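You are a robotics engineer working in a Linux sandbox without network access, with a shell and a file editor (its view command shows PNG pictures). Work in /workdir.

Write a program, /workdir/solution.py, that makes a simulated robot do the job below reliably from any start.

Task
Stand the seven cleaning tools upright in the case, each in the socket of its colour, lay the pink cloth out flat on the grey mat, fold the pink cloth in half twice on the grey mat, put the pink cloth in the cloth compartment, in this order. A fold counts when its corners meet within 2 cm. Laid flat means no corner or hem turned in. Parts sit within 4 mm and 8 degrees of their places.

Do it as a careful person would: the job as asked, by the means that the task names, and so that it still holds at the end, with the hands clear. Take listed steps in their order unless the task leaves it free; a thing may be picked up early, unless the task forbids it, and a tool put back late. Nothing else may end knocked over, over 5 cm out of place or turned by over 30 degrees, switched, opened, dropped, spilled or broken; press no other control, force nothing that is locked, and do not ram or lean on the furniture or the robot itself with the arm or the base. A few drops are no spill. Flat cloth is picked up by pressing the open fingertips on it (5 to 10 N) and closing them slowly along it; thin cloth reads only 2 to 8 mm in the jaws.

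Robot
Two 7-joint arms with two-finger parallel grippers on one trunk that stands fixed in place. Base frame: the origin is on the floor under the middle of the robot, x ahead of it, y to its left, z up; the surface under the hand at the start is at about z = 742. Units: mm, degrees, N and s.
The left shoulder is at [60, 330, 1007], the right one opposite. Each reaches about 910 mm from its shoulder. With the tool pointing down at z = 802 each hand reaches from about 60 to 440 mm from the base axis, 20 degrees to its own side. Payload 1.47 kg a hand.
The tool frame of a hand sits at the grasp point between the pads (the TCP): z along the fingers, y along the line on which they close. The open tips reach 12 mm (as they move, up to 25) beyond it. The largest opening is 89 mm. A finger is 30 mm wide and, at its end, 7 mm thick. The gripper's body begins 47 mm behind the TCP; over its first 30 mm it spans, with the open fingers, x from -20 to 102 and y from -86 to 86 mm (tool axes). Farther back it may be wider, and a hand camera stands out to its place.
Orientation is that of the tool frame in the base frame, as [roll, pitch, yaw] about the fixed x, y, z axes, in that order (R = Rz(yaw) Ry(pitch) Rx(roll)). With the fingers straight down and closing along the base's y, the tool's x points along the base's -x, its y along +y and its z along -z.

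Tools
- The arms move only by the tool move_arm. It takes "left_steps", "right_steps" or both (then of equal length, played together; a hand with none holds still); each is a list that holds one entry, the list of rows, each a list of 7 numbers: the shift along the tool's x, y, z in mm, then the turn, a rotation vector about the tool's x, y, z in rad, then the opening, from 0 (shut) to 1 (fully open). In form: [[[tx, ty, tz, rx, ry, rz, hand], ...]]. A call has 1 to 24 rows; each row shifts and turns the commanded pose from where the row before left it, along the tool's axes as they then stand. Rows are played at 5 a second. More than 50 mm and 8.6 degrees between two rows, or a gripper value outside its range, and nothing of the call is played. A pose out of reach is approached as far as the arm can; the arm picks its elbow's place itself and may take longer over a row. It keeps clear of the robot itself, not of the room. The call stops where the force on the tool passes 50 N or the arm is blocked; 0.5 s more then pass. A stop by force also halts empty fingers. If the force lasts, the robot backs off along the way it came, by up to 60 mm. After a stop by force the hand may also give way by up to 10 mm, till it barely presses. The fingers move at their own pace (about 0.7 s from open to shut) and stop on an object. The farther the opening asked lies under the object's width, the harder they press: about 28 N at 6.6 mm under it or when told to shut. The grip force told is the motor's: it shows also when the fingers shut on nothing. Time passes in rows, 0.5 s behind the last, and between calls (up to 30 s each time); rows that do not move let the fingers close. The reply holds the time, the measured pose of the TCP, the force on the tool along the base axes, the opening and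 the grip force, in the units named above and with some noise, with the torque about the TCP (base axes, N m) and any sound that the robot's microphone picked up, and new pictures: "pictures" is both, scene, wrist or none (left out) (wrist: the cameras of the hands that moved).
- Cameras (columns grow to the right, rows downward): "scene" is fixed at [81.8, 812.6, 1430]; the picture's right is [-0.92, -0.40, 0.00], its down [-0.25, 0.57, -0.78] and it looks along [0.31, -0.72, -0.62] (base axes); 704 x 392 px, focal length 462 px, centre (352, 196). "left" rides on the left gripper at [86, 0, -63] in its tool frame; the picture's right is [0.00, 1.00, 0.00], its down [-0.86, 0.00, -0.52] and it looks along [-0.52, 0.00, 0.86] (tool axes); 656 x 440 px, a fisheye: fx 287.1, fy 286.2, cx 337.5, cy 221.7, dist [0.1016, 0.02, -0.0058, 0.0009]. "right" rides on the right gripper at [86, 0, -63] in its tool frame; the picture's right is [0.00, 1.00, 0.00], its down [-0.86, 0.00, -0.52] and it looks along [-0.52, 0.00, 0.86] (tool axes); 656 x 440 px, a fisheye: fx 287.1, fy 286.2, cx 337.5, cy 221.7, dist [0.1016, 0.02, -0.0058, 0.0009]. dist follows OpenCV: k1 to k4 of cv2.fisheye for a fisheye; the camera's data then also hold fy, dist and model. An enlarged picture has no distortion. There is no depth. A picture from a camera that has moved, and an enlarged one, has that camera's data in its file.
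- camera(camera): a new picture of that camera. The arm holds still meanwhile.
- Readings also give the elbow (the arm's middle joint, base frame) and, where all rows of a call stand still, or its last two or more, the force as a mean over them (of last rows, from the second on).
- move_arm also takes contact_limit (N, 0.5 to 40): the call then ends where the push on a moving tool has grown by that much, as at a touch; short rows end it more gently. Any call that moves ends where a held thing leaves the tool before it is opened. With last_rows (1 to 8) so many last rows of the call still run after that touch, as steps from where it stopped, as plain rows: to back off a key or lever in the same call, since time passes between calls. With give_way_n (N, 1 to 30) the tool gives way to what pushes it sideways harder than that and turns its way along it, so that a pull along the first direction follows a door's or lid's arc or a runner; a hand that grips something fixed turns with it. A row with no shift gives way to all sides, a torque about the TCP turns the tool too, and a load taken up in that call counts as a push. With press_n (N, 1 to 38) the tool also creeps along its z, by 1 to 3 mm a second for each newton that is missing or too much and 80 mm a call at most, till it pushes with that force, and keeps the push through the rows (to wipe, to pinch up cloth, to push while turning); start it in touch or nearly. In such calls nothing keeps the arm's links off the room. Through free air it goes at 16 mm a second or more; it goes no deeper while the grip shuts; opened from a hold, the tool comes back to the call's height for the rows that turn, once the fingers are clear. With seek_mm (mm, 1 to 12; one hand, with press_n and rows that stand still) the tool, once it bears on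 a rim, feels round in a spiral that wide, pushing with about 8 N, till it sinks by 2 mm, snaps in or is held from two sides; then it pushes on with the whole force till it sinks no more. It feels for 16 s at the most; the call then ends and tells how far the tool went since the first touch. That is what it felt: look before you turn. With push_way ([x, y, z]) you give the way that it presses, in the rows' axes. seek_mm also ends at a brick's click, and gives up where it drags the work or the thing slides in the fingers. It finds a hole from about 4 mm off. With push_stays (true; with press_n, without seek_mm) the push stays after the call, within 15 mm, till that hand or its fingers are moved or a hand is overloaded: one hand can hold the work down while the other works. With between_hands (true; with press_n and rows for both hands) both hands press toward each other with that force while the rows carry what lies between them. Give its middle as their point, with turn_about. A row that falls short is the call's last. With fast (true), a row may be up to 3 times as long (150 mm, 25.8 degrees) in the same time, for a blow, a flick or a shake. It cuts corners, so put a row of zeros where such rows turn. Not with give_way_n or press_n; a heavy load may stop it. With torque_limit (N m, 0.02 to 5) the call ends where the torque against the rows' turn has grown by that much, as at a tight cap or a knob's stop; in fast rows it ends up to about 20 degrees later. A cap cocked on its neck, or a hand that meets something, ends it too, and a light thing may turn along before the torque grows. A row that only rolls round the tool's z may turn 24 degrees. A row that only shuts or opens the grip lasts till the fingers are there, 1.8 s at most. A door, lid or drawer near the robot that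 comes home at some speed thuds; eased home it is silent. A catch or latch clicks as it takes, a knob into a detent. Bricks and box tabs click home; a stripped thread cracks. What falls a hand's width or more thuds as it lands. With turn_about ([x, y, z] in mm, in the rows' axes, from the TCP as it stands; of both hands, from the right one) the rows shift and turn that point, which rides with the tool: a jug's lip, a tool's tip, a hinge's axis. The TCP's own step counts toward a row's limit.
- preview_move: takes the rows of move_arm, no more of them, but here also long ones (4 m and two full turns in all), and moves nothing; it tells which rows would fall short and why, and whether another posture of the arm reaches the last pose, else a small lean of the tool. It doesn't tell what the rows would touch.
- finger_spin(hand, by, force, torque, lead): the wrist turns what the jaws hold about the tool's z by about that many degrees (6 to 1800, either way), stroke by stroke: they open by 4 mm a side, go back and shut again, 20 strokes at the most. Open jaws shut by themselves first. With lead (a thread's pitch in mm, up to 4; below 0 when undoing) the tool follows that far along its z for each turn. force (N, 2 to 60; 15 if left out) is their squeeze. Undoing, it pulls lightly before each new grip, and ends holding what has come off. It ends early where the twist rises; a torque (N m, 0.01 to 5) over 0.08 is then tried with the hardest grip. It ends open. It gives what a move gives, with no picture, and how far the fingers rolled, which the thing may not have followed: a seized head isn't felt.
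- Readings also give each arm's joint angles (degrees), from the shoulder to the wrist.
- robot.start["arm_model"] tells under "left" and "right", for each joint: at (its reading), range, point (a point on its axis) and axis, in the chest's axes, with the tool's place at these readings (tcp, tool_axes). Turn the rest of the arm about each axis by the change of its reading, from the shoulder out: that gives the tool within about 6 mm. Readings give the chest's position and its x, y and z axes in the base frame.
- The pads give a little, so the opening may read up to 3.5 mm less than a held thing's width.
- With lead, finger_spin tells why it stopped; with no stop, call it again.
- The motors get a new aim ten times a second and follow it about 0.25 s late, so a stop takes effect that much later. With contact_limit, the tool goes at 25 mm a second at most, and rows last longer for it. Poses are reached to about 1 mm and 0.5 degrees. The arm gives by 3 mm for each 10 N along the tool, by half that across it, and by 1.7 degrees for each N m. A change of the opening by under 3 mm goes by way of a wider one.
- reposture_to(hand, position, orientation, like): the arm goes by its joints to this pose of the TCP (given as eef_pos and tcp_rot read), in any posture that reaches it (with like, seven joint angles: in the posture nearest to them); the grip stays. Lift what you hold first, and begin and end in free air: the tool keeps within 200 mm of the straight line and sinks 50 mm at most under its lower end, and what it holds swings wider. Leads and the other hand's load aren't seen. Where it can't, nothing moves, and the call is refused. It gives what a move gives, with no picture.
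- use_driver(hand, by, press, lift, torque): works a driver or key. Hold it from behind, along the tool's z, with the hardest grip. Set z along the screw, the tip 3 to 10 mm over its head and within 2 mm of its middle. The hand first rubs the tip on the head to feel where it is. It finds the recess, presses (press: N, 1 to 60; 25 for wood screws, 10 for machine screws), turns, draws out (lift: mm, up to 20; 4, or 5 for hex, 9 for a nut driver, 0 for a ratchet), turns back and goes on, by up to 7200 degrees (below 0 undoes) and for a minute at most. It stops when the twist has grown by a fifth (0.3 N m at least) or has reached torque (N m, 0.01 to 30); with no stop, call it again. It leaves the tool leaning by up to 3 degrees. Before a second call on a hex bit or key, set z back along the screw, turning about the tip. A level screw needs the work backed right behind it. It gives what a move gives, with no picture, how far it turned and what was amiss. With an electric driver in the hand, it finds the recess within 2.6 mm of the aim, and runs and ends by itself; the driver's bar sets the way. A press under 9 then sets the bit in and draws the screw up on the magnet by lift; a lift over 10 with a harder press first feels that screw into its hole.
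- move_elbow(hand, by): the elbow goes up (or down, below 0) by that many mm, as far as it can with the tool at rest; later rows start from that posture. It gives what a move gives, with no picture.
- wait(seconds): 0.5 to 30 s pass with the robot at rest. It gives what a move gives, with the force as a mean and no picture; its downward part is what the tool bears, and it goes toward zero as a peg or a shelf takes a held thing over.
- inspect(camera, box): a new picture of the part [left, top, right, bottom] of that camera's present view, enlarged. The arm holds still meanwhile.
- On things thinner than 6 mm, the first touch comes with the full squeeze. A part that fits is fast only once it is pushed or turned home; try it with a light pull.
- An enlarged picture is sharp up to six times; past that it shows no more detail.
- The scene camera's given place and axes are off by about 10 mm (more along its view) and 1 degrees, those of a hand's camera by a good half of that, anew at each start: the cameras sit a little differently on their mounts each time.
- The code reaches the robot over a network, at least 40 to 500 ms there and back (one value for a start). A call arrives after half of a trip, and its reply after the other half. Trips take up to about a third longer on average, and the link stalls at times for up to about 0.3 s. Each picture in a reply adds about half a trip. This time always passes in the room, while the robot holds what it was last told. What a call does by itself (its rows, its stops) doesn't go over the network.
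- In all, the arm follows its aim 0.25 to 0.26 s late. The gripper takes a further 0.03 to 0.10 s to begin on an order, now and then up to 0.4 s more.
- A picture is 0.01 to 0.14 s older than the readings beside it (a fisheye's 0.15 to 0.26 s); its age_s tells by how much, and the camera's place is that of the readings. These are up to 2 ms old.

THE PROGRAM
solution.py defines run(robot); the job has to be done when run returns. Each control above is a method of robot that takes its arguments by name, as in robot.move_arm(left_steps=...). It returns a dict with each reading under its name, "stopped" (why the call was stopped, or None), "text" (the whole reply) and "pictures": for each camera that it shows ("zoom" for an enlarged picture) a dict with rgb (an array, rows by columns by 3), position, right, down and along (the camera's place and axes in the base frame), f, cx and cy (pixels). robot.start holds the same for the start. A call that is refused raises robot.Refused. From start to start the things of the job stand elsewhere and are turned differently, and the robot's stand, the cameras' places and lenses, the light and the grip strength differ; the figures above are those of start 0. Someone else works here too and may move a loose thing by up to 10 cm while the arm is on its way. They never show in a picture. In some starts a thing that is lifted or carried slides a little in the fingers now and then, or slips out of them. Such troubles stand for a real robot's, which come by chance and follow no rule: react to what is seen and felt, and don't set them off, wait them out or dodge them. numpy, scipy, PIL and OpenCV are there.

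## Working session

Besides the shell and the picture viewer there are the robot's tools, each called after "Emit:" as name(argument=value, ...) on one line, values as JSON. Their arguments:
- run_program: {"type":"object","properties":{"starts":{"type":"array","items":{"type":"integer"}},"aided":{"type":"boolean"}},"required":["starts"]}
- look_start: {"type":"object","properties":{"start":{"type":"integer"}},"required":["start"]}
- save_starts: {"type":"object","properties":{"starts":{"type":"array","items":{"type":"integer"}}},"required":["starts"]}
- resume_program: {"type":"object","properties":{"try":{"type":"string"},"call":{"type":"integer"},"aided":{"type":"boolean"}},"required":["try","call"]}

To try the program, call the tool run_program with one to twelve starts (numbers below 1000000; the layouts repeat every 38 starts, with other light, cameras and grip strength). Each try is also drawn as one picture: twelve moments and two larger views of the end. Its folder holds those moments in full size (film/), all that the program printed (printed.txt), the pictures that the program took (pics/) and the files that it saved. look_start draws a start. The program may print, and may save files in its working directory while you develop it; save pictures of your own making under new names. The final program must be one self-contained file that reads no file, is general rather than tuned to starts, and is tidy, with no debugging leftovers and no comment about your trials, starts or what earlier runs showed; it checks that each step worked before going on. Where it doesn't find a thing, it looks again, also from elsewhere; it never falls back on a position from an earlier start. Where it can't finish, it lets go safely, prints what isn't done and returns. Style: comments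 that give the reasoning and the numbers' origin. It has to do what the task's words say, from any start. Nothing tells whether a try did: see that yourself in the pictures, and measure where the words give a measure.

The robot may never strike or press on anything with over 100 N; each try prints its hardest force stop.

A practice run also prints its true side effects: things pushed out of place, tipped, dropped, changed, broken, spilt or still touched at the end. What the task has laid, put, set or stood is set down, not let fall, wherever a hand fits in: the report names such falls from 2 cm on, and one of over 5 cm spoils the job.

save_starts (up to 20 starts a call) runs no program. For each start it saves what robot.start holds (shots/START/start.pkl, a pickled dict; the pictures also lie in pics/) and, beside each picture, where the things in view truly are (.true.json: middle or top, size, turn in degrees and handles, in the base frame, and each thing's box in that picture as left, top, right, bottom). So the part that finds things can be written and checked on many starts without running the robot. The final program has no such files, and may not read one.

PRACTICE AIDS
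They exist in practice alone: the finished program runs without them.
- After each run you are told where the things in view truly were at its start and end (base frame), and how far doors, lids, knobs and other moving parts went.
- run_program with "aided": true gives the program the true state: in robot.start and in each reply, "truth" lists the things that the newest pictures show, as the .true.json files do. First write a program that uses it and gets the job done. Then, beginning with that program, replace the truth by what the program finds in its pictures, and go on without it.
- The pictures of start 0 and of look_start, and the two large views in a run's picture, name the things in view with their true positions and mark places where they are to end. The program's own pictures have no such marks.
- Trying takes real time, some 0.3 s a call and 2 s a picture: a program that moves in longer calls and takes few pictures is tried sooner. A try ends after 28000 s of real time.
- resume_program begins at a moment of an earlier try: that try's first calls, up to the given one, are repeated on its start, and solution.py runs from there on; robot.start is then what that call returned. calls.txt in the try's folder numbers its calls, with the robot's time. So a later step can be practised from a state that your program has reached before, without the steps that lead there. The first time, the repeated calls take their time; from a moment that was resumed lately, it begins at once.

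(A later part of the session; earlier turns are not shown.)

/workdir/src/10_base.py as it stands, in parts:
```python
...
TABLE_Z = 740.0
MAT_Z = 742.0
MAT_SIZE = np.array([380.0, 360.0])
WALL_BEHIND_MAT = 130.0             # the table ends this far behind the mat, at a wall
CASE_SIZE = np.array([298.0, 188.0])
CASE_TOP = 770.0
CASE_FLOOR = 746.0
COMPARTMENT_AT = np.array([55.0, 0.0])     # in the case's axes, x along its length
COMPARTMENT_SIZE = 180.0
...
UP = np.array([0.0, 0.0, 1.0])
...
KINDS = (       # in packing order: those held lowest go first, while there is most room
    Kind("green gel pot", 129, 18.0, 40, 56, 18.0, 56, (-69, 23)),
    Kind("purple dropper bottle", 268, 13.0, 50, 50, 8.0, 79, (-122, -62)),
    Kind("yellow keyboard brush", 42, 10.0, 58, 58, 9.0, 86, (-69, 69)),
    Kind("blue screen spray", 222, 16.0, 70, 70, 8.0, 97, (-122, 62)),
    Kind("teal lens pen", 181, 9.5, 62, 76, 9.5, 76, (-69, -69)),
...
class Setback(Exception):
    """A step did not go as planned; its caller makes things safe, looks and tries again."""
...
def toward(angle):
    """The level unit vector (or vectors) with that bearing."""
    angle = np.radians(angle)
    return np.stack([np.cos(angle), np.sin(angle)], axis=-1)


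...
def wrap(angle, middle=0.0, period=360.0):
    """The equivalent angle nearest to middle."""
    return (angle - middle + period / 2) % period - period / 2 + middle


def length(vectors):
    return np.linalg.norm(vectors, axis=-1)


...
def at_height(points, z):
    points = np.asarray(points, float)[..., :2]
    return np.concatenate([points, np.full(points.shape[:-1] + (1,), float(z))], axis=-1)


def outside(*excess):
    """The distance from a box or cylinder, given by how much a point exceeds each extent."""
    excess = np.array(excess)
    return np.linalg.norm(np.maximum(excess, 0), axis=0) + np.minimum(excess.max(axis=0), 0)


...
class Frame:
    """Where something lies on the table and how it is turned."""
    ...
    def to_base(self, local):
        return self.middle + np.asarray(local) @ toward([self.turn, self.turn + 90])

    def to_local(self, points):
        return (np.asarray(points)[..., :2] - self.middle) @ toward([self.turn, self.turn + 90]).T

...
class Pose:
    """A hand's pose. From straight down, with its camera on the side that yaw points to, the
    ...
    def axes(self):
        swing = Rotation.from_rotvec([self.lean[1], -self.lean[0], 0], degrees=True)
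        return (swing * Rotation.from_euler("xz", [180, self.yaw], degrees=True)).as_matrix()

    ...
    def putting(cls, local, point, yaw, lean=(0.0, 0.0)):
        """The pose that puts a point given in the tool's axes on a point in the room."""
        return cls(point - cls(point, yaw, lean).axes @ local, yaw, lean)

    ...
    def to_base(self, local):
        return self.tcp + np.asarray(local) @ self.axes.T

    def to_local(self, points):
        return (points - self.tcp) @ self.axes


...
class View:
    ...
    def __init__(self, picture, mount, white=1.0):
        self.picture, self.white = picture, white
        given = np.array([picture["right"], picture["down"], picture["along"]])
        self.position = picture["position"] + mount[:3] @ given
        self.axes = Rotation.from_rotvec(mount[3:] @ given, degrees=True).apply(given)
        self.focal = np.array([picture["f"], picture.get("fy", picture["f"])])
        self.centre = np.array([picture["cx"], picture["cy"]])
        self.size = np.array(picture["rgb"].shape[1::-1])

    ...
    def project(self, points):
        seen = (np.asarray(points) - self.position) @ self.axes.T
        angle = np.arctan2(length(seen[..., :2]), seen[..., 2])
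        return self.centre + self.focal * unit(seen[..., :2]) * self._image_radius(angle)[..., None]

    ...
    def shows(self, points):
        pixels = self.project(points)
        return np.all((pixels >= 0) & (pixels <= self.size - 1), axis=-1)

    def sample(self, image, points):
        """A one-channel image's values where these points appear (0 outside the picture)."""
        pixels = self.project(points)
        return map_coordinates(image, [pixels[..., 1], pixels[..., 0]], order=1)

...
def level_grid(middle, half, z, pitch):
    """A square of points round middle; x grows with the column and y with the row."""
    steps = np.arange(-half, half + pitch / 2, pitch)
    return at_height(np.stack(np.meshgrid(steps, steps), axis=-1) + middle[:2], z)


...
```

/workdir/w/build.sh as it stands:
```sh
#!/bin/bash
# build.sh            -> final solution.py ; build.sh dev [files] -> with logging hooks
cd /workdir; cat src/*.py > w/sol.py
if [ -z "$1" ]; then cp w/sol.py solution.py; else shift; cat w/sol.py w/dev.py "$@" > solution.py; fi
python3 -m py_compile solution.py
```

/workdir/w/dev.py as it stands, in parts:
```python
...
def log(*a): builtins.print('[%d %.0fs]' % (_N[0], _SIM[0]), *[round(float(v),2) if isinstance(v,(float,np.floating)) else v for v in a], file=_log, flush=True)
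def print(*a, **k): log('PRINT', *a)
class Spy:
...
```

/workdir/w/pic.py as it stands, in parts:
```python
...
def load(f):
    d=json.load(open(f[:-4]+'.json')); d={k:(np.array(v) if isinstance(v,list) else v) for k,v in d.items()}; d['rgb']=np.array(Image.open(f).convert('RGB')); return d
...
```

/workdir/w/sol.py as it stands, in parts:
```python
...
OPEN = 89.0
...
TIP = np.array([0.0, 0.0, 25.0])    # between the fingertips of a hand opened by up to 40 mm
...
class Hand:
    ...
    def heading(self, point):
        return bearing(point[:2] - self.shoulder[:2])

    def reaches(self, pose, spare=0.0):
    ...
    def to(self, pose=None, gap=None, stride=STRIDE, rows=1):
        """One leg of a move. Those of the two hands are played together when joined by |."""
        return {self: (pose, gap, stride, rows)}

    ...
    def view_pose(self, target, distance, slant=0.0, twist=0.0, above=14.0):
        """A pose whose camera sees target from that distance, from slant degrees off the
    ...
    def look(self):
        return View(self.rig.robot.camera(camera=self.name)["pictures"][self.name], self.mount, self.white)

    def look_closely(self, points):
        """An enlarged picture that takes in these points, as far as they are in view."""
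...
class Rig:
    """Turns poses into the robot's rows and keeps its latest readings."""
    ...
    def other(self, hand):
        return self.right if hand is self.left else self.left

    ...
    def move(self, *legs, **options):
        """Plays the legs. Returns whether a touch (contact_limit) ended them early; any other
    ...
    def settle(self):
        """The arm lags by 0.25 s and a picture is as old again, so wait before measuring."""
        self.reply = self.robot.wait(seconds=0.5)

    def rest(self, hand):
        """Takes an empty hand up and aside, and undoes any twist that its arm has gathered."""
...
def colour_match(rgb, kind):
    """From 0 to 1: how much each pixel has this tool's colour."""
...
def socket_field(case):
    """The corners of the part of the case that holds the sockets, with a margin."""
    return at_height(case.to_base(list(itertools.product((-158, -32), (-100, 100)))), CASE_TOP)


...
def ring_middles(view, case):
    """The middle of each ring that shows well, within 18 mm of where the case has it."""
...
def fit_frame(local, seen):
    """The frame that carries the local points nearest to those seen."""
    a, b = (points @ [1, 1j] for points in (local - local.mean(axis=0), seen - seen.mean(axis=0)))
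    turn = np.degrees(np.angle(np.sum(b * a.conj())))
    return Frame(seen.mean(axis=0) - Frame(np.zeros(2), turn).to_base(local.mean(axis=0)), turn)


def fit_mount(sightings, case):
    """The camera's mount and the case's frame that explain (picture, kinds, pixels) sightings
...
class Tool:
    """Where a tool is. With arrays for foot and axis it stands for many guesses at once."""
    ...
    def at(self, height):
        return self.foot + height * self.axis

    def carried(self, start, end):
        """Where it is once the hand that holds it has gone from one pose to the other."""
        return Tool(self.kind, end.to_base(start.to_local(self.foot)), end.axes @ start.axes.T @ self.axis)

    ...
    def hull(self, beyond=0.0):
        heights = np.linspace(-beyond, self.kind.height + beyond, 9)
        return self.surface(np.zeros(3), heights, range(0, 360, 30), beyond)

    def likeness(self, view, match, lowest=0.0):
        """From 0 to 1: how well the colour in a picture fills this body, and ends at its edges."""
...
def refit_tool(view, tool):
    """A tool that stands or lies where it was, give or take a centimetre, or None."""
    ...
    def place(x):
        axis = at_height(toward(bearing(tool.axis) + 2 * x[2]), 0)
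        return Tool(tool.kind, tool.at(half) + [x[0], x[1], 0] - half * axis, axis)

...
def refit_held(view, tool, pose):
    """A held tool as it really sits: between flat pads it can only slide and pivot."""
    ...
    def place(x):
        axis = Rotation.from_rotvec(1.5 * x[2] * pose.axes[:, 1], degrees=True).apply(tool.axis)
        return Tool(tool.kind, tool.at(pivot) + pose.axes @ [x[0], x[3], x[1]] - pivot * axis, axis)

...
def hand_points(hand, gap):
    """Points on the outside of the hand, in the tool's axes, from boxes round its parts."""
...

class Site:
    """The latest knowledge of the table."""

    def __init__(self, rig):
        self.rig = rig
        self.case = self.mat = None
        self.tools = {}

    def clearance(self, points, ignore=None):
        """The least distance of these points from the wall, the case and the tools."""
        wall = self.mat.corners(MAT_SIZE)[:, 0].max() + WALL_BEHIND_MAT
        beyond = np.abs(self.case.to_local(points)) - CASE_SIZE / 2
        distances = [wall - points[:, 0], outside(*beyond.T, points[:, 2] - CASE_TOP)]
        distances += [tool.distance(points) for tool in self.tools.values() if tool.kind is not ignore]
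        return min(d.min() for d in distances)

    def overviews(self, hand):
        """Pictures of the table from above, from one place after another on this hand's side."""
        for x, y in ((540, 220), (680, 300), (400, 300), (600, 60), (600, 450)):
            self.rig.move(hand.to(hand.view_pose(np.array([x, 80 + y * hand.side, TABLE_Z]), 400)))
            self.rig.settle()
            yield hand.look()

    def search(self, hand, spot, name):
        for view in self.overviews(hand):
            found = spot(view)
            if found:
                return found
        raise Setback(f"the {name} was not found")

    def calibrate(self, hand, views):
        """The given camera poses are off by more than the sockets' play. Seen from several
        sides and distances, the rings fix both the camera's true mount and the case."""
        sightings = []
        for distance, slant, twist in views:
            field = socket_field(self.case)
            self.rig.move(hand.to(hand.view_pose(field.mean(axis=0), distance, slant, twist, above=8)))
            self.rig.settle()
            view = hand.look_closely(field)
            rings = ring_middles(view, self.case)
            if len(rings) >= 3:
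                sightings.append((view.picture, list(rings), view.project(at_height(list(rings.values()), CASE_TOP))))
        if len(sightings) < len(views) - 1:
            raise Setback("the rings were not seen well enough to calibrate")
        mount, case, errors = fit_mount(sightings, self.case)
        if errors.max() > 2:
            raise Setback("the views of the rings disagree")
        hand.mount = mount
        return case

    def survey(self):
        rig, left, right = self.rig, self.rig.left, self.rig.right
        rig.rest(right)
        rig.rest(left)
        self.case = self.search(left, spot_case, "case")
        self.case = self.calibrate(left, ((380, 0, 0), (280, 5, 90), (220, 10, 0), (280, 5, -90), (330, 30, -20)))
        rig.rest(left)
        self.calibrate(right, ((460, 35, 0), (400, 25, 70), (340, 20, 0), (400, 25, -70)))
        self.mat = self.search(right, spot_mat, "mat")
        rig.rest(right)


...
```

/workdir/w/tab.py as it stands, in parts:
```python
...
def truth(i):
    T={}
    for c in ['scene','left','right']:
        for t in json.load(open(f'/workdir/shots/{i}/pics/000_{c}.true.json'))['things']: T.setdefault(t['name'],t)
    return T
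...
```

```bash
cd /workdir
python3 - <<'E'
s=open('src/10_base.py').read()
s=s.replace('''        self.centre = np.array([picture["cx"], picture["cy"]])
''','''        self.centre = np.array([picture["cx"], picture["cy"]]) - 0.75       # as array indices
''')
s=s.replace('''WALL_BEHIND_MAT = 130.0             # the table ends this far behind the mat, at a wall
''','''TABLE_FROM_MAT = np.array([[-210.0, -192.0], [320.0, 650.0]])     # its corners; a wall is behind
''')
open('src/10_base.py','w').write(s)
s=open('src/35_site.py').read()
a=s.index('class Site')
s=s[:a]+'''class Site:
    """The latest knowledge of the table."""

    def __init__(self, rig):
        self.rig = rig
        self.case = self.mat = None
        self.tools = {}

    def socket(self, kind):
        """The tool as it is to stand."""
        return Tool(kind, at_height(self.case.to_base(kind.socket), CASE_FLOOR), UP)

    def packed(self, kind):
        tool = self.tools.get(kind)
        return tool is not None and tool.upright and length(tool.foot - self.socket(kind).foot) < 4

    def on_table(self, points, margin=0.0):
        local = self.mat.to_local(points)
        return np.all((local > TABLE_FROM_MAT[0] + margin) & (local < TABLE_FROM_MAT[1] - margin), axis=-1)

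    def ground(self, points):
        """The height of what a thing would rest on at these places."""
        def within(local, size):
            return np.all(np.abs(local) < size / 2, axis=-1)

        in_case = self.case.to_local(points)
        return np.select([within(in_case - COMPARTMENT_AT, COMPARTMENT_SIZE), within(in_case, CASE_SIZE),
                          within(self.mat.to_local(points), MAT_SIZE)], [CASE_FLOOR, CASE_TOP, MAT_Z], TABLE_Z)

    def clearance(self, points, ignore=None):
        """The least distance of these points from the wall, the case and the tools."""
        beyond = np.abs(self.case.to_local(points)) - CASE_SIZE / 2
        hollow = np.abs(self.case.to_local(points) - COMPARTMENT_AT).max(axis=1) - COMPARTMENT_SIZE / 2
        distances = [TABLE_FROM_MAT[1, 0] - self.mat.to_local(points)[:, 0],
                     np.maximum(outside(*beyond.T, points[:, 2] - CASE_TOP), -hollow)]
        distances += [tool.distance(points) for tool in self.tools.values() if tool.kind is not ignore]
        return min(d.min() for d in distances)

    def look_down(self, hand, place, distance=400, slant=0):
        self.rig.move(hand.to(hand.view_pose(at_height(place, TABLE_Z), distance, slant), OPEN))
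        self.rig.settle()
        return hand.look()

    def search(self, hand, spot, name):
        """Looks at the table from one place after another on this hand's side."""
        for x, y in ((540, 220), (680, 300), (440, 150), (600, 60), (600, 450)):
            view = self.look_down(hand, (x, 80 + y * hand.side))
            found = spot(view)
            if found:
                return found
        raise Setback(f"the {name} was not found")

    def balance_white(self, hand):
        """The table round the case is neutral, so its colour is that of the light and camera."""
        view = hand.look()
        points = at_height(self.case.middle + 230 * toward(np.arange(0, 360, 2)), TABLE_Z)
        colours = np.stack([view.sample(channel, points) for channel in cv2.split(view.picture["rgb"])], axis=1)
        colours = colours[view.shows(points) & (colours.max(axis=1) < 250)].astype(float)
        if len(colours) > 10:
            light = colours[colours.min(axis=1) >= np.median(colours.min(axis=1))]
            hand.white = np.clip(np.median(light / light.mean(axis=1, keepdims=True), axis=0), 0.85, 1.15)

    def calibrate(self, hand, views):
        """The given camera poses are off by more than the sockets' play. Seen from several
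        sides and distances, the rings fix both the camera's true mount and the case."""
        sightings = []
        for distance, slant, twist in views:
            field = socket_field(self.case)
            self.rig.move(hand.to(hand.view_pose(field.mean(axis=0), distance, slant, twist, above=8)))
            self.rig.settle()
            if not sightings:
                self.balance_white(hand)
            view = hand.look_closely(field)
            rings = ring_middles(view, self.case)
            if len(rings) >= 3:
                sightings.append((view.picture, list(rings), view.project(at_height(list(rings.values()), CASE_TOP))))
        if len(sightings) < len(views) - 1:
            raise Setback("the rings were not seen well enough to calibrate")
        mount, case, errors = fit_mount(sightings, self.case)
        if errors.max() > 2:
            raise Setback("the views of the rings disagree")
        hand.mount = mount
        return case

    def survey(self):
        rig, left, right = self.rig, self.rig.left, self.rig.right
        rig.rest(right)
        rig.rest(left)
        self.case = self.search(left, spot_case, "case")
        self.case = self.calibrate(left, ((380, 0, 0), (280, 0, 90), (220, -20, 0), (280, 0, -90), (330, 20, -20)))
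        rig.rest(left)
        self.calibrate(right, ((440, 15, 0), (400, 15, 70), (340, 0, 0), (400, 15, -70)))
        self.mat = self.search(right, spot_mat, "mat")
        rig.rest(right)

    def follow_case(self, view):
        """Updates the case from the rings in a picture; tells whether they were about there."""
        rings = ring_middles(view, self.case)
        while len(rings) >= 3:
            local, seen = np.array([kind.socket for kind in rings], float), np.array(list(rings.values()))
            case = fit_frame(local, seen)
            errors = length(case.to_base(local) - seen)
            if errors.max() < 0.8:
                packed = [kind for kind in KINDS if self.packed(kind)]
                self.case = case
                self.tools.update({kind: self.socket(kind) for kind in packed})
                return True
            del rings[list(rings)[np.argmax(errors)]]
        return False

    def spot_tool(self, kind, views):
        """The tool as it best explains these pictures: packed, standing or lying. Or None."""
        matches = [colour_match(view.rgb, kind) for view in views]

        def best_two(scores):
            """A true place looks right from two sides, even if it is hidden from others."""
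            return np.sort(scores, axis=0)[-2:].mean(axis=0)

        def rated(foot, axis, lowest=0.0):
            foot, axis = (array.reshape(-1, 3) for array in np.broadcast_arrays(foot, axis))
            if not len(foot):
                return 0, None
            scores = best_two([Tool(kind, foot, axis).likeness(*seen, lowest) for seen in zip(views, matches)])
            return scores.max(), Tool(kind, foot[np.argmax(scores)], axis[np.argmax(scores)])

        def coloured(points):
            return points[best_two([view.sample(match, points) for view, match in zip(views, matches)]) > 0.6]

        places = level_grid(self.mat.to_base(TABLE_FROM_MAT.mean(axis=0)), 480, 0, 3.0).reshape(-1, 3)
        places = places[self.on_table(places, -30)]
        places[:, 2] = self.ground(places)
        level = at_height(toward(np.arange(0, 360, 12)), 0)
        low = 0.35 * kind.body      # under the label's white letters
        packed = rated(self.socket(kind).foot + level_grid(np.zeros(2), 2, 0, 2.0), UP, CASE_TOP - CASE_FLOOR)
        standing = rated(coloured(places + low * UP) - low * UP, UP)
        lying = rated(coloured(places + kind.radius * UP)[:, None] - low * level, level)
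        score, tool = max(packed, standing, (lying[0] - 0.1, lying[1]), key=lambda entry: entry[0])
        return tool if score > 0.35 else None

    def find_tools(self):
        """Looks the table over until all the tools are found, from more places if need be."""
        hand, views = self.rig.left, []
        for places in (((-40, 560), (-40, 360), (-40, 160)), ((60, -40), (160, 250), (160, 500))):
            views += [self.look_down(hand, self.mat.to_base(place), slant=-12) for place in places]
            if not self.follow_case(min(views, key=lambda view: length(view.position[:2] - self.case.middle))):
                self.case = self.search(hand, spot_case, "case")
            found = {kind: self.spot_tool(kind, views) for kind in KINDS}
            self.tools = {kind: tool for kind, tool in found.items() if tool}
            if all(found.values()):
                return


'''
open('src/35_site.py','w').write(s)
E
cat > src/40_tools.py <<'E'
# ------------------------------------------------------------------------------------------
# Packing the tools
# ------------------------------------------------------------------------------------------
SIDE_ROOM = 5.0     # between each open finger and the tool; neighbours stand from 18 mm away
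GOOD_CLEARANCE = 4.0


@dataclass(frozen=True)
class Grip:
    """A way to hold a tool: across its upper part, with the hand tilted by so much from its
    axis toward the camera's side, about the line on which the fingers close."""
    hand: Hand
    kind: Kind
    tilt: float

    @property
    def gap(self):
        return 2 * (self.kind.radius + SIDE_ROOM)

    @property
    def height(self):
        """Of the fingertips on the tool: 22 mm of pad on it, yet 5 mm clear of the case."""
        return max(self.kind.shoulder - 22, CASE_TOP - CASE_FLOOR + 5 + 15 * abs(np.sin(np.radians(self.tilt))))

    def pose(self, tool, yaw):
        """The hand's pose on the upright tool."""
        return Pose.putting(TIP, tool.at(self.height), yaw, self.tilt * toward(yaw))


class Packer:
    """Takes the tools to their sockets."""

    def __init__(self, site):
        self.site, self.rig = site, site.rig

    def best_yaw(self, grip, tool):
        """The clearance and yaw of the roomiest way round that an upright tool can be held."""
        hand, points = grip.hand, hand_points(grip.hand, grip.gap)
        options = [(-np.inf, -np.inf, None)]
        for twist in range(-120, 121, 8):
            pose = grip.pose(tool, hand.heading(tool.foot) + twist)
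            if hand.reaches(pose) and hand.reaches(pose + 125 * UP):
                room = self.site.clearance(pose.to_base(points), tool.kind, case=False)
                room = room if self.site.clearance(pose.to_base(points), tool.kind) > 2 else min(room, 2)
                options.append((min(room, 14) - abs(twist) / 40, room, pose.yaw))
        return max(options)[1:]

    def choose_grip(self, tool):
        """The straightest grip that has room and reach both at the tool and at its socket."""
        best_room, best = 0, None
        for tilt, hand in itertools.product((0, 10, 20, -10, 30, -20, 40), self.rig.hands):
            grip = Grip(hand, tool.kind, tilt)
            room = min(self.best_yaw(grip, where)[0] for where in (tool, self.site.socket(tool.kind)))
            if room >= GOOD_CLEARANCE:
                return grip
            if room > best_room:
                best_room, best = room, grip
        if best is None:
            raise Setback(f"there is no room to take the {tool.kind.name}")
        return best

    def travel(self, hand, goal, gap=None, load=None):
        """Up, across and down, no higher than is needed to pass over everything with 15 mm."""
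        start = hand.pose
        points = hand_points(hand, max(hand.gap, gap or 0))
        if load:
            points = np.concatenate([points, start.to_local(load.hull())])
        yaws = start.yaw, wrap(goal.yaw, hand.heading(goal.tcp))
        for height in max(start.tcp[2], goal.tcp[2]) + np.arange(0, 150, 10):
            path = [Pose(at_height(place, height), yaw, lean) for place, yaw, lean in zip(
                np.linspace(start.tcp, goal.tcp, 30), np.linspace(*yaws, 30), np.linspace(start.lean, goal.lean, 30))]
            if all(self.site.clearance(pose.to_base(points), load and load.kind) > 15 for pose in path):
                break
        self.rig.move(hand.to(path[0], stride=25), hand.to(path[-1], gap), hand.to(goal))

    def correct(self, hand, pose):
        """A move ends up to 1 mm off; a second, small one takes most of that out."""
        for _ in range(3):
            self.rig.move(hand.to(pose, stride=12))
            if length(hand.tip - pose.to_base(TIP)) < 0.4:
                return

    def look_again(self, hand, tool):
        """The tool's exact place. Someone may have moved it, or one beside it, meanwhile."""
        self.rig.settle()
        view = hand.look_closely(tool.hull(30))
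        found = refit_tool(view, tool)
        if found is None:
            raise Setback(f"the {tool.kind.name} is no longer where it was")
        self.site.tools[tool.kind] = found
        return found

    def close_on(self, hand, tool):
        self.rig.move(hand.to(gap=2 * tool.kind.radius - 8, rows=2), hand.to(rows=2))
        if abs(hand.gap - 2 * tool.kind.radius + 1) > 4:
            raise Setback(f"the {tool.kind.name} is not between the fingers")

    def take(self, grip, tool):
        hand, yaw = grip.hand, self.best_yaw(grip, tool)[1]
        over = (tool.kind.height - grip.height + 20) * UP
        self.travel(hand, grip.pose(tool, yaw) + over, grip.gap)
        tool = self.look_again(hand, tool)
        self.correct(hand, grip.pose(tool, yaw) + (over - 10 * UP))
        if self.rig.move(hand.to(grip.pose(tool, yaw), stride=5), contact_limit=4):
            raise Setback(f"the fingers met something on their way to the {tool.kind.name}")
        self.close_on(hand, tool)
        return tool.carried(grip.pose(tool, yaw), hand.pose)

    def holding(self, hand, tool, goal, yaw):
        """The pose that brings a held tool to an upright goal, with the hand at about that yaw."""
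        pose = hand.pose
        axis = tool.axis @ pose.axes
        tilt = np.degrees(np.arctan2(axis[0], -axis[2]))
        return Pose.putting(pose.to_local(tool.foot), goal.foot, yaw, tilt * toward(yaw))

    def insert(self, grip, tool):
        site, rig, hand, kind = self.site, self.rig, grip.hand, grip.kind
        depth, yaw, taken = CASE_TOP - CASE_FLOOR, self.best_yaw(grip, site.socket(kind))[1], hand.pose
        self.travel(hand, grip.pose(site.socket(kind), yaw) + (depth + 30) * UP, load=tool)
        rig.settle()
        if not site.follow_case(hand.look_closely(socket_field(site.case))):
            raise Setback("the case is no longer where it was")
        tool = tool.carried(taken, hand.pose)
        tool = refit_held(hand.look_closely(tool.hull(20)), tool, hand.pose)
        if tool is None:
            raise Setback(f"the {kind.name} has shifted too far in the fingers")
        home = self.holding(hand, tool, site.socket(kind), yaw)
        self.correct(hand, home + (depth + 6) * UP)
        rig.move(hand.to(home + -8 * UP, stride=2), contact_limit=4)
        if hand.pose.tcp[2] - home.tcp[2] > depth / 2:      # it bears on the rim
            rig.move(hand.to(rows=3), press_n=6, seek_mm=4, push_way=(-UP @ hand.pose.axes).tolist())
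        log('inserted', kind.name, hand.pose.tcp - home.tcp)
        if hand.pose.tcp[2] - home.tcp[2] > 6:
            raise Setback(f"the {kind.name} did not go into its socket")
        site.tools[kind] = site.socket(kind)
        rig.move(hand.to(gap=grip.gap), hand.to(rows=2),
                 hand.to(hand.pose + (kind.height - grip.height + 20) * UP, stride=15))

    def pack(self, kind):
        grip = self.choose_grip(self.site.tools[kind])
        self.rig.rest(self.rig.other(grip.hand))
        self.insert(grip, self.take(grip, self.site.tools[kind]))


E
python3 - <<'E'
s=open('/workdir/src/35_site.py').read()
s=s.replace('''    def clearance(self, points, ignore=None):''','''    def clearance(self, points, ignore=None, case=True):''').replace('''points[:, 2] - CASE_TOP), -hollow)]''','''points[:, 2] - CASE_TOP), -hollow)][:1 + case]''')
open('/workdir/src/35_site.py','w').write(s)
E
cat >> w/dev.py <<'E'
def _hook(obj, name, after):
    f = getattr(obj, name) if not isinstance(obj, dict) else obj[name]
    def g(*a, **k):
        r = f(*a, **k); after(r, *a, **k); return r
    if isinstance(obj, dict): obj[name] = g
    else: setattr(obj, name, g)
def terr(t): return None if t is None else ((t.at(t.kind.height / 2) - TRUTH[t.kind.name]['centre']) if t.kind.name in TRUTH else t.foot, t.axis if not t.upright else '')
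_hook(Site, 'spot_tool', lambda r, s, k, v: log('  spot', k.name, len(v), terr(r)))
_hook(Site, 'follow_case', lambda r, s, v: log('  case', r, len(ring_middles(v, s.case)), s.case.middle, s.case.turn))
_hook(globals(), 'refit_tool', lambda r, v, t: log('  refit', t.kind.name, r and r.foot - t.foot, terr(r)))
_hook(globals(), 'refit_held', lambda r, v, t, p: log('  held', t.kind.name, r and ((r.foot - t.foot) @ p.axes, 57.3 * (r.axis - t.axis) @ p.axes[:, 0])))
_hook(Packer, 'choose_grip', lambda g, s, t: log('  grip', g.hand.name, g.tilt, np.array(s.best_yaw(g, t)), np.array(s.best_yaw(g, s.site.socket(t.kind)))))
E
cat > w/exp2.py <<'E'
def run(robot):
    rig=Rig(Spy(robot)); site=Site(rig); L,R=rig.hands
    try:
        site.survey(); site.find_tools(); p=Packer(site)
        for k in KINDS: p.pack(k)
        rig.rest(L); rig.rest(R); site.find_tools(); log('packed',[site.packed(k) for k in KINDS])
    except Exception:
        log(traceback.format_exc()); rig.robot.wait(seconds=2); rig.robot.camera(camera='left'); rig.robot.camera(camera='scene')
E
cat > w/t4.py <<'E'
import sys,pickle,time,types; sys.path.insert(0,'/workdir/w')
from sol import *; from tab import truth
def fake(s):
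    d=pickle.load(open(f'/workdir/shots/{s}/start.pkl','rb')); T=truth(s); rig=Rig(types.SimpleNamespace(start=d)); site=Site(rig)
    C=T['black kit case']; site.case=Frame(np.array(C['centre'][:2]),C['yaw']); site.mat=Frame(np.array(T.get('grey mat',{'top':[660,-255]})['top'][:2],float),0)
    site.tools={k:Tool(k,at_height(T[k.name]['centre'],T[k.name]['foot_top_z'][0]),UP) for k in KINDS if k.name in T}; return site
if __name__=='__main__':
  for s in range(38):
    site=fake(s); p=Packer(site); out=[]; t=time.time()
    for k in list(site.tools):
        try: g=p.choose_grip(site.tools[k]); out.append('%s%d:%d/%d'%(g.hand.name[0],g.tilt,min(99,p.best_yaw(g,site.tools[k])[0]),min(99,p.best_yaw(g,site.socket(k))[0])))
        except Setback: out.append('NONE')
        site.tools[k]=site.socket(k)
    print(s,*out,'%.1fs'%(time.time()-t))
E
w/build.sh dev w/exp2.py && python3 w/t4.py
```

```text
0 l0:36/99 r0:19/51 r10:22/11 l0:14/23 l0:13/20 l0:72/15 l10:99/10 2.1s
1 l0:32/99 l0:16/41 l0:38/15 l0:15/14 l0:29/24 l0:99/14 l0:49/10 1.9s
2 l0:32/62 l10:14/17 l0:21/15 l0:99/14 l10:56/16 l0:39/14 l0:99/10 2.1s
3 l0:14/94 l0:94/16 l0:14/15 l0:17/25 l0:35/23 l0:31/15 l0:80/10 1.9s
4 l0:14/99 l0:8/36 l0:32/14 l0:71/18 l0:32/14 l0:70/16 l0:99/10 1.9s
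5 l0:24/82 l10:23/25 l0:34/15 l0:88/14 l10:80/9 l10:80/19 l0:99/10 2.0s
6 l0:29/99 l0:29/53 l0:24/15 l0:99/14 l0:52/19 l0:99/14 l0:88/10 1.9s
7 l0:17/99 l0:11/51 l0:13/15 l0:99/14 l0:30/14 l0:34/19 l0:99/10 1.9s
8 l0:19/84 l0:58/52 l0:14/15 l0:17/15 l0:48/13 l0:99/20 l0:73/10 1.9s
9 l0:26/99 l0:16/37 l0:14/15 l0:15/15 l0:38/13 l0:70/13 l0:56/10 1.9s
10 l0:21/40 l0:38/39 l10:87/11 l10:14/12 l0:99/14 l0:35/14 l0:99/10 2.1s
11 l20:96/66 l0:30/40 l20:30/4 l30:34/7 l0:35/14 l10:99/15 l20:99/9 2.4s
12 l0:18/56 l0:29/42 l0:14/14 l0:99/15 l0:28/13 l0:99/15 l0:99/10 2.0s
13 l20:36/50 l0:99/62 r0:47/15 r0:31/22 l0:70/14 r0:67/15 l20:99/10 2.5s
14 l0:96/99 l0:73/46 l0:29/15 l0:14/14 l0:21/14 l0:99/15 l0:99/10 2.0s
15 l0:85/99 l0:16/52 l0:15/14 l0:76/14 l0:23/20 l0:56/14 l0:60/10 2.0s
16 l10:57/76 l30:9/36 l0:20/13 r0:27/14 l20:99/15 l20:57/16 l20:99/6 3.2s
17 l0:26/99 l0:70/50 l0:15/15 l0:89/14 l0:15/14 l0:72/15 l0:99/10 2.1s
18 l10:31/95 r0:14/33 l10:43/15 l0:47/15 l0:34/14 l0:44/19 l0:99/10 2.3s
19 l0:28/41 l20:47/4 l0:29/14 l0:39/13 l10:96/20 l0:99/14 l0:99/10 2.6s
20 l0:16/99 l0:21/53 l0:17/15 l0:13/15 l0:14/14 l0:57/19 l0:99/10 2.2s
21 l0:13/99 l0:99/35 l0:86/15 l0:43/16 l0:16/14 l0:99/14 l0:99/10 2.2s
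22 l0:14/86 l0:19/33 l0:16/15 l0:51/22 l0:22/21 l0:99/15 l0:47/10 2.2s
23 l0:56/91 l0:99/43 l0:16/14 l0:15/14 l0:41/14 l0:99/18 l0:67/10 2.2s
24 l0:18/99 l0:15/43 l0:19/15 l0:46/14 l0:49/23 l0:60/15 l0:99/10 2.2s
25 l20:48/11 l40:23/13 l40:80/3 NONE l20:34/23 l20:99/5 l40:99/3 4.8s
26 l0:14/97 l0:18/33 l0:14/15 l0:99/17 l0:26/16 l0:36/14 l0:99/10 2.2s
27 l0:18/91 l20:17/39 l0:26/15 l0:99/14 l20:28/14 l10:51/16 l10:52/10 2.4s
28 l0:32/21 l0:16/15 l0:20/14 l10:36/7 l0:99/24 l0:99/14 l0:99/10 2.0s
29 l0:18/99 l0:83/33 l0:71/15 l0:36/22 l0:31/20 l0:99/15 l0:79/10 2.0s
30 l0:52/89 l0:15/20 l0:15/15 l0:52/25 l0:51/22 l0:44/15 l0:80/10 2.0s
31 l0:84/66 l0:17/57 l0:34/15 l0:42/14 l0:34/13 l0:16/20 l0:94/10 2.1s
32 l0:16/55 l0:70/62 l0:14/13 l0:32/17 l0:23/14 l0:14/16 l0:99/10 2.2s
33 l0:36/99 l0:44/33 l0:92/15 l0:94/22 l0:26/20 l0:84/15 l0:99/10 2.1s
34 l0:25/83 l0:16/33 l0:23/14 l0:99/14 l0:29/16 l0:81/14 l0:99/10 2.1s
35 l0:13/31 l20:45/17 l0:17/14 l20:67/13 l0:43/23 l0:75/15 l20:99/9 2.6s
36 l0:34/77 l0:61/17 l0:14/15 l0:99/17 l0:25/14 l0:67/17 l0:21/10 2.1s
37 l0:25/75 l0:99/19 l0:17/15 l10:19/16 l0:99/13 l0:14/13 l0:99/10 2.0s
```

Emit:
run_program(starts=[0,1,2,3,4,5,11,13], aided=true)

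```text
start 0: the program ran to its end; ended at 119 s after 68 calls; force stops 0; side effects: kit gel is still touched; picture: runs/010_start0/film.png
truly, at the start (base frame, mm): black kit case middle [540.0, 179.0, 755.0], turned 2.0 degrees; blue screen spray middle [298.0, 127.0, 788.0], turned -58.0 degrees; red air duster middle [310.0, 374.0, 792.0], turned -61.0 degrees; purple dropper bottle middle [314.0, 265.0, 779.0], turned 150.0 degrees; yellow keyboard brush middle [262.0, 317.0, 783.0], turned -74.0 degrees; green gel pot middle [362.0, 463.0, 768.0], turned -102.0 degrees; orange swab tube middle [295.0, 69.0, 782.0], turned -18.0 degrees; teal lens pen middle [287.0, 18.0, 780.0], turned -5.0 degrees; pink cloth middle [400.0, -199.0, 762.0], its own corners [[334.0, -134.0, 757.0], [370.0, -204.0, 743.0], [356.0, -232.0, 774.0], [461.0, -152.0, 743.0]], 22% lying open; grey mat top [410.0, -155.0, 742.0], turned -90.0 degrees; cloth compartment top [595.0, 181.0, 746.0], turned 2.0 degrees
truly, at the end (base frame, mm): black kit case middle [540.0, 179.0, 755.0], turned 2.0 degrees; blue screen spray middle [298.0, 127.0, 788.0], turned -58.0 degrees; red air duster middle [310.0, 374.0, 792.0], turned -61.0 degrees; purple dropper bottle middle [314.0, 265.0, 779.0], turned 150.0 degrees; yellow keyboard brush middle [262.0, 317.0, 783.0], turned -74.0 degrees; green gel pot middle [480.0, 198.0, 797.0], turned -141.0 degrees; orange swab tube middle [295.0, 69.0, 782.0], turned -18.0 degrees; teal lens pen middle [287.0, 18.0, 780.0], turned -5.0 degrees; pink cloth middle [400.0, -199.0, 762.0], its own corners [[334.0, -134.0, 757.0], [370.0, -204.0, 743.0], [356.0, -232.0, 774.0], [461.0, -152.0, 743.0]], 22% lying open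; grey mat top [410.0, -155.0, 742.0], turned -90.0 degrees; cloth compartment top [595.0, 181.0, 746.0], turned 2.0 degrees

start 1: the program ran to its end; ended at 98 s after 54 calls; force stops 0; side effects: none; picture: runs/010_start1/film.png
truly, at the start (base frame, mm): black kit case middle [655.0, 244.0, 755.0], turned -17.0 degrees; blue screen spray middle [418.0, 184.0, 788.0], turned -10.0 degrees; red air duster middle [422.0, 253.0, 792.0], turned 133.0 degrees; purple dropper bottle middle [390.0, 127.0, 779.0], turned -93.0 degrees; yellow keyboard brush middle [484.0, 425.0, 783.0], turned -102.0 degrees; green gel pot middle [546.0, 432.0, 768.0], turned 121.0 degrees; orange swab tube middle [404.0, 461.0, 782.0], turned -68.0 degrees; teal lens pen middle [373.0, 388.0, 778.0], turned 64.0 degrees; pink cloth middle [525.0, -115.0, 762.0], its own corners [[452.0, -50.0, 761.0], [508.0, -105.0, 743.0], [482.0, -160.0, 745.0], [592.0, -44.0, 743.0]], 28% lying open; grey mat top [560.0, -105.0, 742.0], turned -90.0 degrees; cloth compartment top [707.0, 227.0, 746.0], turned -17.0 degrees
truly, at the end (base frame, mm): black kit case middle [655.0, 244.0, 755.0], turned -17.0 degrees; blue screen spray middle [418.0, 184.0, 788.0], turned -10.0 degrees; red air duster middle [422.0, 253.0, 792.0], turned 133.0 degrees; purple dropper bottle middle [390.0, 127.0, 779.0], turned -93.0 degrees; yellow keyboard brush middle [484.0, 425.0, 783.0], turned -102.0 degrees; green gel pot middle [546.0, 432.0, 768.0], turned 121.0 degrees; orange swab tube middle [404.0, 461.0, 782.0], turned -68.0 degrees; teal lens pen middle [373.0, 388.0, 778.0], turned 64.0 degrees; pink cloth middle [525.0, -115.0, 762.0], its own corners [[452.0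, -50.0, 761.0], [508.0, -105.0, 743.0], [482.0, -160.0, 745.0], [592.0, -44.0, 743.0]], 28% lying open; grey mat top [560.0, -105.0, 742.0], turned -90.0 degrees; cloth compartment top [707.0, 227.0, 746.0], turned -17.0 degrees

start 2: the program ran to its end; ended at 92 s after 54 calls; force stops 0; side effects: none; picture: runs/010_start2/film.png
truly, at the start (base frame, mm): black kit case middle [669.0, 285.0, 755.0], turned 95.0 degrees; blue screen spray middle [388.0, 422.0, 788.0], turned 140.0 degrees; red air duster middle [393.0, 69.0, 792.0], turned -86.0 degrees; purple dropper bottle middle [438.0, 153.0, 779.0], turned 37.0 degrees; yellow keyboard brush middle [468.0, 254.0, 783.0], turned -109.0 degrees; green gel pot middle [459.0, 370.0, 768.0], turned 162.0 degrees; orange swab tube middle [512.0, 222.0, 782.0], turned 167.0 degrees; teal lens pen middle [386.0, 183.0, 778.0], turned 171.0 degrees; pink cloth middle [533.0, -195.0, 762.0], its own corners [[459.0, -138.0, 757.0], [520.0, -186.0, 743.0], [504.0, -253.0, 762.0], [578.0, -103.0, 743.0]], 29% lying open; grey mat top [510.0, -155.0, 742.0], turned -90.0 degrees; cloth compartment top [663.0, 340.0, 746.0], turned 95.0 degrees
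truly, at the end (base frame, mm): black kit case middle [669.0, 285.0, 755.0], turned 95.0 degrees; blue screen spray middle [388.0, 422.0, 788.0], turned 140.0 degrees; red air duster middle [393.0, 69.0, 792.0], turned -86.0 degrees; purple dropper bottle middle [438.0, 153.0, 779.0], turned 37.0 degrees; yellow keyboard brush middle [468.0, 254.0, 783.0], turned -109.0 degrees; green gel pot middle [524.0, 397.0, 768.0], turned 157.0 degrees; orange swab tube middle [512.0, 222.0, 782.0], turned 167.0 degrees; teal lens pen middle [386.0, 183.0, 778.0], turned 171.0 degrees; pink cloth middle [533.0, -195.0, 762.0], its own corners [[459.0, -138.0, 757.0], [520.0, -186.0, 743.0], [504.0, -253.0, 762.0], [578.0, -103.0, 743.0]], 29% lying open; grey mat top [510.0, -155.0, 742.0], turned -90.0 degrees; cloth compartment top [663.0, 340.0, 746.0], turned 95.0 degrees
truly, parts that move: light switch rocker turns from -7 (shut) to 7 (open) degrees: 7 at the start, 7 to 7 on the way, 7 at the end

start 3: the program ran to its end; ended at 126 s after 77 calls; force stops 0; side effects: kit gel is still touched; picture: runs/010_start3/film.png
truly, at the start (base frame, mm): black kit case middle [673.0, 315.0, 755.0], turned 13.0 degrees; blue screen spray middle [554.0, 65.0, 788.0], turned 11.0 degrees; red air duster middle [450.0, 151.0, 792.0], turned -50.0 degrees; purple dropper bottle middle [428.0, -57.0, 781.0], turned -80.0 degrees; yellow keyboard brush middle [444.0, 335.0, 783.0], turned -77.0 degrees; green gel pot middle [453.0, 437.0, 768.0], turned 4.0 degrees; orange swab tube middle [563.0, 144.0, 782.0], turned -163.0 degrees; teal lens pen middle [466.0, 381.0, 778.0], turned -94.0 degrees; pink cloth middle [561.0, -197.0, 761.0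], its own corners [[505.0, -134.0, 760.0], [548.0, -186.0, 743.0], [507.0, -233.0, 763.0], [634.0, -123.0, 743.0]], 28% lying open; grey mat top [560.0, -155.0, 742.0], turned -90.0 degrees; cloth compartment top [726.0, 327.0, 746.0], turned 13.0 degrees
truly, at the end (base frame, mm): black kit case middle [673.0, 315.0, 755.0], turned 13.0 degrees; blue screen spray middle [554.0, 65.0, 788.0], turned 11.0 degrees; red air duster middle [450.0, 151.0, 792.0], turned -50.0 degrees; purple dropper bottle middle [428.0, -57.0, 781.0], turned -80.0 degrees; yellow keyboard brush middle [444.0, 335.0, 783.0], turned -77.0 degrees; green gel pot middle [602.0, 323.0, 776.0], turned -60.0 degrees; orange swab tube middle [563.0, 144.0, 782.0], turned -163.0 degrees; teal lens pen middle [466.0, 381.0, 778.0], turned -94.0 degrees; pink cloth middle [561.0, -197.0, 761.0], its own corners [[505.0, -134.0, 760.0], [548.0, -186.0, 743.0], [507.0, -233.0, 763.0], [634.0, -123.0, 743.0]], 28% lying open; grey mat top [560.0, -155.0, 742.0], turned -90.0 degrees; cloth compartment top [727.0, 327.0, 746.0], turned 13.0 degrees
truly, parts that move: light switch rocker turns from -7 (shut) to 7 (open) degrees: 7 at the start, 7 to 7 on the way, 7 at the end

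start 4: the program ran to its end; ended at 117 s after 68 calls; force stops 0; side effects: kit gel is still touched; picture: runs/010_start4/film.png
truly, at the start (base frame, mm): black kit case middle [718.0, 302.0, 755.0], turned 44.0 degrees; blue screen spray middle [492.0, 196.0, 788.0], turned 156.0 degrees; red air duster middle [598.0, 531.0, 792.0], turned 18.0 degrees; purple dropper bottle middle [480.0, 323.0, 779.0], turned -3.0 degrees; yellow keyboard brush middle [434.0, 333.0, 783.0], turned -75.0 degrees; green gel pot middle [496.0, 499.0, 768.0], turned 178.0 degrees; orange swab tube middle [497.0, 370.0, 782.0], turned 173.0 degrees; teal lens pen middle [446.0, 446.0, 778.0], turned 94.0 degrees; pink cloth middle [662.0, -2.0, 762.0], its own corners [[577.0, 43.0, 750.0], [634.0, -9.0, 743.0], [624.0, -56.0, 754.0], [714.0, 90.0, 743.0]], 24% lying open; grey mat top [610.0, -55.0, 742.0], turned -90.0 degrees; cloth compartment top [757.0, 340.0, 746.0], turned 44.0 degrees
truly, at the end (base frame, mm): black kit case middle [718.0, 302.0, 755.0], turned 44.0 degrees; blue screen spray middle [492.0, 196.0, 788.0], turned 156.0 degrees; red air duster middle [598.0, 531.0, 792.0], turned 18.0 degrees; purple dropper bottle middle [480.0, 323.0, 779.0], turned -3.0 degrees; yellow keyboard brush middle [434.0, 333.0, 783.0], turned -75.0 degrees; green gel pot middle [663.0, 267.0, 798.0], turned 130.0 degrees; orange swab tube middle [497.0, 370.0, 782.0], turned 173.0 degrees; teal lens pen middle [446.0, 446.0, 778.0], turned 94.0 degrees; pink cloth middle [662.0, -2.0, 762.0], its own corners [[577.0, 43.0, 750.0], [634.0, -9.0, 743.0], [624.0, -56.0, 754.0], [714.0, 90.0, 743.0]], 24% lying open; grey mat top [610.0, -55.0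, 742.0], turned -90.0 degrees; cloth compartment top [757.0, 340.0, 746.0], turned 44.0 degrees

start 5: the program ran to its end; ended at 134 s after 68 calls; force stops 0; side effects: kit gel is still touched; picture: runs/010_start5/film.png
truly, at the start (base frame, mm): black kit case middle [719.0, 250.0, 755.0], turned 79.0 degrees; blue screen spray middle [391.0, -15.0, 790.0], turned 78.0 degrees; red air duster middle [469.0, 352.0, 792.0], turned 9.0 degrees; purple dropper bottle middle [466.0, 104.0, 779.0], turned 108.0 degrees; yellow keyboard brush middle [528.0, 201.0, 783.0], turned -69.0 degrees; green gel pot middle [456.0, 187.0, 768.0], turned -11.0 degrees; orange swab tube middle [517.0, 92.0, 782.0], turned -8.0 degrees; teal lens pen middle [386.0, 180.0, 778.0], turned 68.0 degrees; pink cloth middle [586.0, -175.0, 761.0], its own corners [[544.0, -101.0, 759.0], [581.0, -163.0, 743.0], [524.0, -189.0, 769.0], [678.0, -117.0, 743.0]], 27% lying open; grey mat top [560.0, -155.0, 742.0], turned -90.0 degrees; cloth compartment top [729.0, 304.0, 746.0], turned 79.0 degrees
truly, at the end (base frame, mm): black kit case middle [719.0, 250.0, 755.0], turned 79.0 degrees; blue screen spray middle [391.0, -15.0, 790.0], turned 78.0 degrees; red air duster middle [469.0, 352.0, 792.0], turned 9.0 degrees; purple dropper bottle middle [466.0, 104.0, 779.0], turned 108.0 degrees; yellow keyboard brush middle [528.0, 201.0, 783.0], turned -69.0 degrees; green gel pot middle [695.0, 183.0, 798.0], turned -6.0 degrees; orange swab tube middle [517.0, 92.0, 782.0], turned -8.0 degrees; teal lens pen middle [386.0, 180.0, 778.0], turned 68.0 degrees; pink cloth middle [586.0, -175.0, 761.0], its own corners [[544.0, -101.0, 759.0], [581.0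, -163.0, 743.0], [524.0, -189.0, 769.0], [678.0, -117.0, 743.0]], 27% lying open; grey mat top [560.0, -155.0, 742.0], turned -90.0 degrees; cloth compartment top [729.0, 304.0, 746.0], turned 79.0 degrees
truly, parts that move: light switch rocker turns from -7 (shut) to 7 (open) degrees: 7 at the start, 7 to 7 on the way, 7 at the end

start 11: the program ran to its end; ended at 54 s after 32 calls; force stops 0; side effects: none; picture: runs/010_start11/film.png
truly, at the start (base frame, mm): black kit case middle [751.0, 428.0, 755.0], turned -96.0 degrees; blue screen spray middle [471.0, 376.0, 788.0], turned 94.0 degrees; red air duster middle [535.0, 472.0, 792.0], turned 56.0 degrees; purple dropper bottle middle [509.0, 177.0, 781.0], turned 13.0 degrees; yellow keyboard brush middle [451.0, 460.0, 783.0], turned -55.0 degrees; green gel pot middle [463.0, 653.0, 768.0], turned 159.0 degrees; orange swab tube middle [476.0, 262.0, 782.0], turned -103.0 degrees; teal lens pen middle [528.0, 329.0, 778.0], turned 57.0 degrees; pink cloth middle [613.0, 66.0, 763.0], its own corners [[540.0, 122.0, 769.0], [594.0, 78.0, 743.0], [584.0, 11.0, 776.0], [631.0, 164.0, 743.0]], 28% lying open; grey mat top [610.0, 45.0, 742.0], turned -90.0 degrees; cloth compartment top [746.0, 373.0, 746.0], turned -96.0 degrees
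truly, at the end (base frame, mm): black kit case middle [751.0, 428.0, 755.0], turned -96.0 degrees; blue screen spray middle [471.0, 376.0, 788.0], turned 94.0 degrees; red air duster middle [535.0, 472.0, 792.0], turned 56.0 degrees; purple dropper bottle middle [509.0, 177.0, 781.0], turned 13.0 degrees; yellow keyboard brush middle [451.0, 460.0, 783.0], turned -55.0 degrees; green gel pot middle [463.0, 653.0, 768.0], turned 159.0 degrees; orange swab tube middle [476.0, 262.0, 782.0], turned -103.0 degrees; teal lens pen middle [528.0, 329.0, 778.0], turned 57.0 degrees; pink cloth middle [613.0, 66.0, 763.0], its own corners [[540.0, 122.0, 769.0], [594.0, 78.0, 743.0], [584.0, 11.0, 776.0], [631.0, 164.0, 743.0]], 28% lying open; grey mat top [610.0, 45.0, 742.0], turned -90.0 degrees; cloth compartment top [746.0, 373.0, 746.0], turned -96.0 degrees

start 13: the program ran to its end; ended at 94 s after 63 calls; force stops 0; side effects: none; picture: runs/010_start13/film.png
truly, at the start (base frame, mm): black kit case middle [453.0, 232.0, 755.0], turned 76.0 degrees; blue screen spray middle [208.0, 323.0, 788.0], turned -143.0 degrees; red air duster middle [268.0, 383.0, 792.0], turned 92.0 degrees; purple dropper bottle middle [267.0, -41.0, 781.0], turned 11.0 degrees; yellow keyboard brush middle [278.0, 230.0, 783.0], turned -114.0 degrees; green gel pot middle [246.0, 460.0, 768.0], turned -11.0 degrees; orange swab tube middle [226.0, 146.0, 782.0], turned 165.0 degrees; teal lens pen middle [368.0, 444.0, 778.0], turned -131.0 degrees; pink cloth middle [458.0, -181.0, 762.0], its own corners [[370.0, -141.0, 752.0], [430.0, -186.0, 743.0], [493.0, -313.0, 749.0], [516.0, -101.0, 743.0]], 32% lying open; grey mat top [410.0, -155.0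, 742.0], turned -90.0 degrees; cloth compartment top [466.0, 285.0, 746.0], turned 76.0 degrees; light switch rocker middle [736.0, -330.0, 1143.0], turned to 7.0 degrees (shut -7.0, open 7.0)
truly, at the end (base frame, mm): black kit case middle [453.0, 232.0, 755.0], turned 76.0 degrees; blue screen spray middle [208.0, 323.0, 788.0], turned -143.0 degrees; red air duster middle [268.0, 383.0, 792.0], turned 92.0 degrees; purple dropper bottle middle [267.0, -41.0, 781.0], turned 11.0 degrees; yellow keyboard brush middle [278.0, 230.0, 783.0], turned -114.0 degrees; green gel pot middle [246.0, 460.0, 768.0], turned -11.0 degrees; orange swab tube middle [226.0, 146.0, 782.0], turned 165.0 degrees; teal lens pen middle [368.0, 444.0, 778.0], turned -131.0 degrees; pink cloth middle [458.0, -181.0, 762.0], its own corners [[370.0, -141.0, 752.0], [430.0, -186.0, 743.0], [493.0, -313.0, 749.0], [516.0, -101.0, 743.0]], 32% lying open; grey mat top [410.0, -155.0, 742.0], turned -90.0 degrees; cloth compartment top [466.0, 285.0, 746.0], turned 76.0 degrees; teal t-shirt middle [238.0, 836.0, 784.0], its own corners (two of the hem, then the upper outer ends) [[145.0, 828.0, 744.0], [249.0, 855.0, 742.0], [158.0, 708.0, 752.0], [170.0, 896.0, 741.0]], the middle of its top edge [349.0, 804.0, 744.0], 12% lying open; light switch rocker middle [736.0, -330.0, 1143.0], turned to 7.0 degrees (shut -7.0, open 7.0)
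truly, parts that move: light switch rocker turns from -7 (shut) to 7 (open) degrees: 7 at the start, 7 to 7 on the way, 7 at the end
```

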